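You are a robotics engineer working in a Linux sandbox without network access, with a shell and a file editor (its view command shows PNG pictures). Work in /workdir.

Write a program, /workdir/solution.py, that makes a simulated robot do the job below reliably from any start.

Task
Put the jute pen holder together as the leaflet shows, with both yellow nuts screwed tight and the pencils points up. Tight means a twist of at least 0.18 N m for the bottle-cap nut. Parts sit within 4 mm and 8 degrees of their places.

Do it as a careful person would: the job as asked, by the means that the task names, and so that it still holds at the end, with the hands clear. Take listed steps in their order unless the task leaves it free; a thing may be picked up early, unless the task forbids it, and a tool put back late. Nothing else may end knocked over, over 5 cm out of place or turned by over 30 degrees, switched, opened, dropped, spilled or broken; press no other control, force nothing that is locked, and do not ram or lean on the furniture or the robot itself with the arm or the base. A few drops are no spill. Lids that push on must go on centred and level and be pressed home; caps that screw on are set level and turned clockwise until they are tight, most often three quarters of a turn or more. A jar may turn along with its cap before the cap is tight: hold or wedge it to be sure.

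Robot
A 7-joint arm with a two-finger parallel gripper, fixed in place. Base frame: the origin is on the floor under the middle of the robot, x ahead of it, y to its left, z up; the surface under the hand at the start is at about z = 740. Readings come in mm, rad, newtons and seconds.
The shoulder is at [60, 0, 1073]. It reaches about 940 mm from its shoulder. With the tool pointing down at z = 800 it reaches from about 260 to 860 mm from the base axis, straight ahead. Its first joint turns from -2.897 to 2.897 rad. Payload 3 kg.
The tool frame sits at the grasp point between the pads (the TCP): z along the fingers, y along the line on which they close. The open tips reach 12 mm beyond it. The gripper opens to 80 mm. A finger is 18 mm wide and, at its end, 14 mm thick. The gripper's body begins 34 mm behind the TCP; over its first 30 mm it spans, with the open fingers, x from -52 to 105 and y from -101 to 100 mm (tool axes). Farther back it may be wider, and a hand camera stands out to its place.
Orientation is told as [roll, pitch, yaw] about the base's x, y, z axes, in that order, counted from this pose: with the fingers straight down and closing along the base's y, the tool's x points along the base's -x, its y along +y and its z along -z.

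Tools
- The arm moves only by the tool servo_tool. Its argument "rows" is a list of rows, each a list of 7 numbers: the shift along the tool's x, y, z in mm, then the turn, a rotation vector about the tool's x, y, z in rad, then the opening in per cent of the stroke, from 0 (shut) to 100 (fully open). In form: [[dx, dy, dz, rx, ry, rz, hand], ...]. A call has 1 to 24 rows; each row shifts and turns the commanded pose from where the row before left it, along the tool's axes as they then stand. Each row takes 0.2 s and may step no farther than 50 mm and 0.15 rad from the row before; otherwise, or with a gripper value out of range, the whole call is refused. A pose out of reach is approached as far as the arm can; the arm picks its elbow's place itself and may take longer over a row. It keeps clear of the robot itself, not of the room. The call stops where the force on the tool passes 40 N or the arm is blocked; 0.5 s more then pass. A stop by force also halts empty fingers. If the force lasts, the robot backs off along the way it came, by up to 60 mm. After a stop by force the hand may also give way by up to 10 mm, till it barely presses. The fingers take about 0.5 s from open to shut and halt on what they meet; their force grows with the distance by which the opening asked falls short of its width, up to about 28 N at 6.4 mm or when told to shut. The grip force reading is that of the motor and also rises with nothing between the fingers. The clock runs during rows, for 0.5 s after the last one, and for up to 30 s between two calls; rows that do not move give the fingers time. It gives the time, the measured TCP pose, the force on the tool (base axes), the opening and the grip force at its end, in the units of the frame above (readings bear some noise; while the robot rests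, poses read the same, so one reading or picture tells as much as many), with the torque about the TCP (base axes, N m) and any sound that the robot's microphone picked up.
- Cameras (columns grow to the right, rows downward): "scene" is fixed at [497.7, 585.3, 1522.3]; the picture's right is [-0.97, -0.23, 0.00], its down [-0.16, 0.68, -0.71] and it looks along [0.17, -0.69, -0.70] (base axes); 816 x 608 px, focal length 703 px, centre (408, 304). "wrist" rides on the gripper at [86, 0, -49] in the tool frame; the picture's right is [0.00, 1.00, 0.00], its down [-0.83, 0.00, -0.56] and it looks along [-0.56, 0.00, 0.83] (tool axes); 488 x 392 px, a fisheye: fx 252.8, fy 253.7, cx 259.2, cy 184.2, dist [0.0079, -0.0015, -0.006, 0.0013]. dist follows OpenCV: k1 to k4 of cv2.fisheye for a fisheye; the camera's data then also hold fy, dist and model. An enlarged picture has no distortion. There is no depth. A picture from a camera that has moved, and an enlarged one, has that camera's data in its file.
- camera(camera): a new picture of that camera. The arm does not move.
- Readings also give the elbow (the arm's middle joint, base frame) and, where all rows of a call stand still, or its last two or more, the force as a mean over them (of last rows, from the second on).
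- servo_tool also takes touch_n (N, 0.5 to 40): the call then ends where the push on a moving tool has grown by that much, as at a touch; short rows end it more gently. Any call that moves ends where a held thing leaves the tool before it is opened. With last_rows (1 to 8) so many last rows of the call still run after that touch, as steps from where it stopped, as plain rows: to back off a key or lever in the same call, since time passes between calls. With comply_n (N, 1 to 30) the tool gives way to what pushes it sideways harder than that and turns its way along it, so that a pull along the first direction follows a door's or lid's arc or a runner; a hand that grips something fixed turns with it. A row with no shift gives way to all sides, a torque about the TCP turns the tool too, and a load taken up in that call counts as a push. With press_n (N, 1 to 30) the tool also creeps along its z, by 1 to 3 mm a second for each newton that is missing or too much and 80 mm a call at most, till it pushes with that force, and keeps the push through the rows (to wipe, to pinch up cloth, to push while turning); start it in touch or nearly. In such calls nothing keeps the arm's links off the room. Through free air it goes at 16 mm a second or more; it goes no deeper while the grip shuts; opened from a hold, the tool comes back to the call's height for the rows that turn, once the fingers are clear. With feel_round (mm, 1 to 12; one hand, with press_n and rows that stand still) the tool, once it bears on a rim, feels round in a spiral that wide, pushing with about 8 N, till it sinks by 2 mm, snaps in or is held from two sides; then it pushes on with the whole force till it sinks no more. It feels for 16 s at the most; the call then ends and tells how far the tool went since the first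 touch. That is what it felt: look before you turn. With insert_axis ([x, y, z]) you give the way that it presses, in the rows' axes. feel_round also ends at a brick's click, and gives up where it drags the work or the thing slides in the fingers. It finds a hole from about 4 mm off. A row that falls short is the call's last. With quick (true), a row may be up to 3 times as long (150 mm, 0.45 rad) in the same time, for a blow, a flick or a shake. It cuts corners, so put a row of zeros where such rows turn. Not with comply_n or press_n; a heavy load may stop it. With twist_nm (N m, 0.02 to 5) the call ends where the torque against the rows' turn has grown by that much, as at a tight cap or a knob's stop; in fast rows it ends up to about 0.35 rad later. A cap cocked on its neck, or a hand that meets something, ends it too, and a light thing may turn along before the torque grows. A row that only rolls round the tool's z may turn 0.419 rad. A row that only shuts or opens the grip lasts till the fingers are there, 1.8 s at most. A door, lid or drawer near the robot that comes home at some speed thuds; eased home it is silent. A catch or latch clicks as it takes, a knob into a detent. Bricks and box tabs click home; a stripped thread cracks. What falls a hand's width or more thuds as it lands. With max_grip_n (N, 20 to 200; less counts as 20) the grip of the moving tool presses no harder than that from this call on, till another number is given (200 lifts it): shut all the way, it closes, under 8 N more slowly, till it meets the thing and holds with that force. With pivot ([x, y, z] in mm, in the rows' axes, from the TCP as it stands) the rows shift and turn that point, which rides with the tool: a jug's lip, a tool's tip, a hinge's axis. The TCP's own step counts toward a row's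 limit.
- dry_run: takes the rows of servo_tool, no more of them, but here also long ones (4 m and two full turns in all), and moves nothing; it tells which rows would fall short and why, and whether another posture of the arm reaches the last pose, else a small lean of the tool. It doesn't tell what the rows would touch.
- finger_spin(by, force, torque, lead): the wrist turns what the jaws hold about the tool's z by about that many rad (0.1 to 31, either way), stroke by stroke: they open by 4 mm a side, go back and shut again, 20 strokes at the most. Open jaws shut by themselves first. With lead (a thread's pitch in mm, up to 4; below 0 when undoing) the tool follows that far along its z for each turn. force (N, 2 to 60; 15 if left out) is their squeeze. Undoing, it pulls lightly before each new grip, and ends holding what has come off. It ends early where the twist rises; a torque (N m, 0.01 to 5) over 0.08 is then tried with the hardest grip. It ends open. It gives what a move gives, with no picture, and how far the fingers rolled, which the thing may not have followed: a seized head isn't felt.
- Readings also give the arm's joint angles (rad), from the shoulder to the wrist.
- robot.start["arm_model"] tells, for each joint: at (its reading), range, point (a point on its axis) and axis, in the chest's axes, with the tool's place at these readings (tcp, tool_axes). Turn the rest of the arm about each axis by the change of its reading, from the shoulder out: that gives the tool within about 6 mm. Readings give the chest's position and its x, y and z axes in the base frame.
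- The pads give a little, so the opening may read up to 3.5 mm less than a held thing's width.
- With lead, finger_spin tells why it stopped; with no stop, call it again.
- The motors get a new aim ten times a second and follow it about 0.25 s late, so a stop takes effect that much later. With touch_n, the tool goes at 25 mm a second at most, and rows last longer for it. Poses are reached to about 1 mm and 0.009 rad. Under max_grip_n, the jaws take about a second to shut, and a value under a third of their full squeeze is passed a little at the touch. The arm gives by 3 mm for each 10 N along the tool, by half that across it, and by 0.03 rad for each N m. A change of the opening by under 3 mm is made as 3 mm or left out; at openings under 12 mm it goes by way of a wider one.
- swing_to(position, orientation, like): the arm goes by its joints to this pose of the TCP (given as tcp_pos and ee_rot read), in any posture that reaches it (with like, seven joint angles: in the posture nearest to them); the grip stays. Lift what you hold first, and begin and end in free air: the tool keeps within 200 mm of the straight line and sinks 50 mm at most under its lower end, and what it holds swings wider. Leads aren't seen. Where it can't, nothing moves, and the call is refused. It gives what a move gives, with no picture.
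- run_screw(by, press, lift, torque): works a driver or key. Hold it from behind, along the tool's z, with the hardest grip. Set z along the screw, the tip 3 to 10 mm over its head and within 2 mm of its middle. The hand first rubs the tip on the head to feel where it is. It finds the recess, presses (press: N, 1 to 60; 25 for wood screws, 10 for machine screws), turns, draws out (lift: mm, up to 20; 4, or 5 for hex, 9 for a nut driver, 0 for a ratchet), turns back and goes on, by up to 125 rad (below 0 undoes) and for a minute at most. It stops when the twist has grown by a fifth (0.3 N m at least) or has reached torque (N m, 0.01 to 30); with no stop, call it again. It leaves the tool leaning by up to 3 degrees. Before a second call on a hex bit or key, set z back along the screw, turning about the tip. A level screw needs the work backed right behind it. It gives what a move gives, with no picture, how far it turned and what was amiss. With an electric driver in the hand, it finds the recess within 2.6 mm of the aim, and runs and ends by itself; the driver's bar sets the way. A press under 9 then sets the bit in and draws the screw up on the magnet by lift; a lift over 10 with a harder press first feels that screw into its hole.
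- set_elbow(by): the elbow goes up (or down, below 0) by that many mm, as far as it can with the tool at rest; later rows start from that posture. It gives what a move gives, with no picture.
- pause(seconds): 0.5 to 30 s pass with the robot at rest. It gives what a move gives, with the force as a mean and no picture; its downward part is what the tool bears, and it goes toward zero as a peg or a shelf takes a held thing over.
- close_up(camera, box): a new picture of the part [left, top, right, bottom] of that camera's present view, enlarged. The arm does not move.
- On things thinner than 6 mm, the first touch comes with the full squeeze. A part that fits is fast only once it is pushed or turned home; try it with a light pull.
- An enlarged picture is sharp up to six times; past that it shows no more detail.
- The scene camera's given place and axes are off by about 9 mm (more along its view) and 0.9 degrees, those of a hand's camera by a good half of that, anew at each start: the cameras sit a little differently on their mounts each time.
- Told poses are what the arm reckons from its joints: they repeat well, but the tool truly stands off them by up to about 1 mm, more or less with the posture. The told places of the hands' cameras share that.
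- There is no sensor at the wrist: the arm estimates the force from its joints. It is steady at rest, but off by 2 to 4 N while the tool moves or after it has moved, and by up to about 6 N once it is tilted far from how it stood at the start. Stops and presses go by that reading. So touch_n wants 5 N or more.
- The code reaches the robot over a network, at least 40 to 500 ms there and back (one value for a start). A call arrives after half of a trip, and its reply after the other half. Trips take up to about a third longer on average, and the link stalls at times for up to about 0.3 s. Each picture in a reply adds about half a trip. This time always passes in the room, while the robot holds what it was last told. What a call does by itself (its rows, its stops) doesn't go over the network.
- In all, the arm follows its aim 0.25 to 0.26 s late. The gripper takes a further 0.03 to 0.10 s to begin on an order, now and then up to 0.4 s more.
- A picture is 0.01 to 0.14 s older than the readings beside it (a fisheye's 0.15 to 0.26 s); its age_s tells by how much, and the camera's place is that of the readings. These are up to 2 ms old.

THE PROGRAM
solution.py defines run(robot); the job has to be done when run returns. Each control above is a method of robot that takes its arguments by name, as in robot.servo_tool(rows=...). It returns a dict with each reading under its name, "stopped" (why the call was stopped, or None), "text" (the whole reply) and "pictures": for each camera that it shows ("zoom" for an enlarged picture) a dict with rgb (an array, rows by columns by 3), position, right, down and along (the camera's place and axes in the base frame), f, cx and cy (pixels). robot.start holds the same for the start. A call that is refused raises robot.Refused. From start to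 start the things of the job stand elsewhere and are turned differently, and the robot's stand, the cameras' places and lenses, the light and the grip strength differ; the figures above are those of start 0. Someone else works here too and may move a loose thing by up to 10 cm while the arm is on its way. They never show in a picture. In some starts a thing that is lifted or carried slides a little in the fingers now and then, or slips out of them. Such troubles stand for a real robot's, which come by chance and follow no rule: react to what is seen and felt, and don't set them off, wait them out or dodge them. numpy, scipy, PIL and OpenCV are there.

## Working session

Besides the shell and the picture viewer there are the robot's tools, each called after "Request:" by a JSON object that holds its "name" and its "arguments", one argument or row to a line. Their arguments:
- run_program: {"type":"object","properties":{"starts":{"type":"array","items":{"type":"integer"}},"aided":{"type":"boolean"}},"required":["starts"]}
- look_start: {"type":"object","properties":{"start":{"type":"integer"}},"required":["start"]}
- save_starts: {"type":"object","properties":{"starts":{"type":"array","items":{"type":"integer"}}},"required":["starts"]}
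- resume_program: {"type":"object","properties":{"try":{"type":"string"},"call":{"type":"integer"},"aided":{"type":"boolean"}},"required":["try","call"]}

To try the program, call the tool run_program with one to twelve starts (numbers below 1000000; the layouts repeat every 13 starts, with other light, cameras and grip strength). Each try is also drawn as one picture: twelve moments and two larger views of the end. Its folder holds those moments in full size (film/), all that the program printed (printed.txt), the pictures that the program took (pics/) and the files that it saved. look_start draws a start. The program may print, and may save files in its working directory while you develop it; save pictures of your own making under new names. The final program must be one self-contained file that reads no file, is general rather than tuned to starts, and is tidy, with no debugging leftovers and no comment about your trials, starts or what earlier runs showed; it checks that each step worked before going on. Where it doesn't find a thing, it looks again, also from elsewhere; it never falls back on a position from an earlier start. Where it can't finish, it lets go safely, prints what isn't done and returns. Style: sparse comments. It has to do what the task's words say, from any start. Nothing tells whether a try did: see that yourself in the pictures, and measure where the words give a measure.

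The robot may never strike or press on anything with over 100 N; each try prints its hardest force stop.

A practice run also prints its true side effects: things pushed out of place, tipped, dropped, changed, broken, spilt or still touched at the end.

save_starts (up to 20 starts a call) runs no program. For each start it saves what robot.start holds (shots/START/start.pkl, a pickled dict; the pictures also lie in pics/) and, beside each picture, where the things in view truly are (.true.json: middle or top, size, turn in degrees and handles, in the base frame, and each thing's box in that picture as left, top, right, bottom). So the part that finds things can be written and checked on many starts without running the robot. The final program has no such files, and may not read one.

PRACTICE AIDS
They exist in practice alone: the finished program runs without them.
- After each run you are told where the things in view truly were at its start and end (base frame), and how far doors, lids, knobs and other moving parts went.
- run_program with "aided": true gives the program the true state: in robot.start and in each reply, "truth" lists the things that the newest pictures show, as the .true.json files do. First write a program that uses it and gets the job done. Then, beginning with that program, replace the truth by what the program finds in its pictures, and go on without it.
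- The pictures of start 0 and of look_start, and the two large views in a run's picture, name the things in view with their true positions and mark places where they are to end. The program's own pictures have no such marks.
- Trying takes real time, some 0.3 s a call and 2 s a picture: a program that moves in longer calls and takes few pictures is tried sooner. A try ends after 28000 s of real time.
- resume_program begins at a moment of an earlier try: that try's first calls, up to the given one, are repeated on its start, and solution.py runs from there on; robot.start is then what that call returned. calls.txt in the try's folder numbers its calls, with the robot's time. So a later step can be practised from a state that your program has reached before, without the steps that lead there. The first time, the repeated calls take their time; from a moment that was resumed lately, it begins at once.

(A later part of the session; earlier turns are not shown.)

View /workdir/v/a.png

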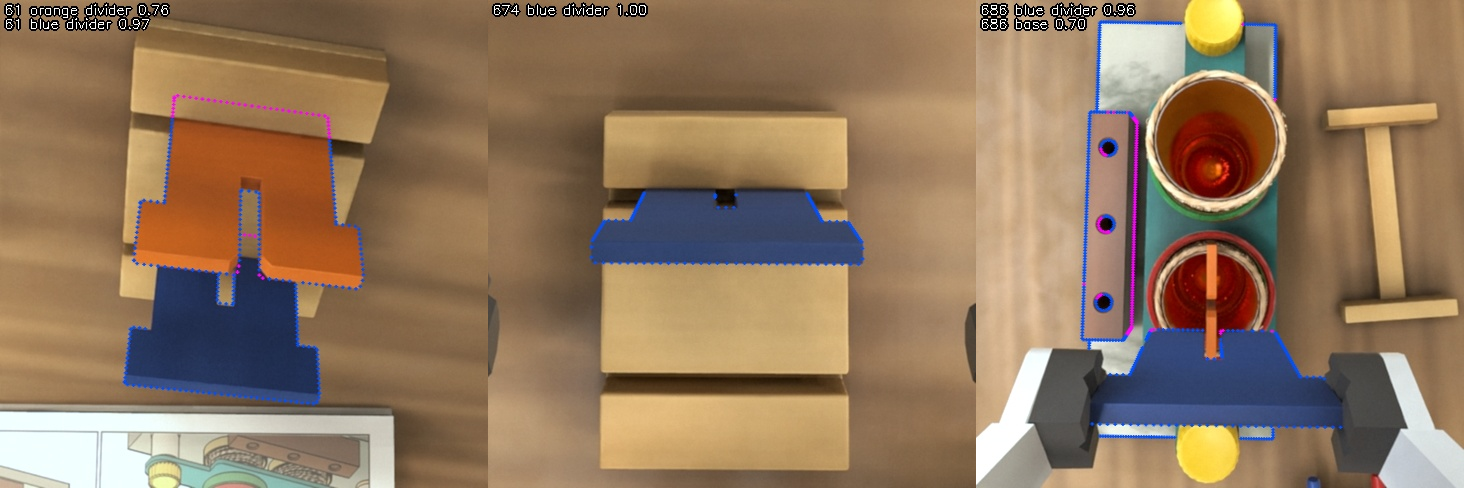

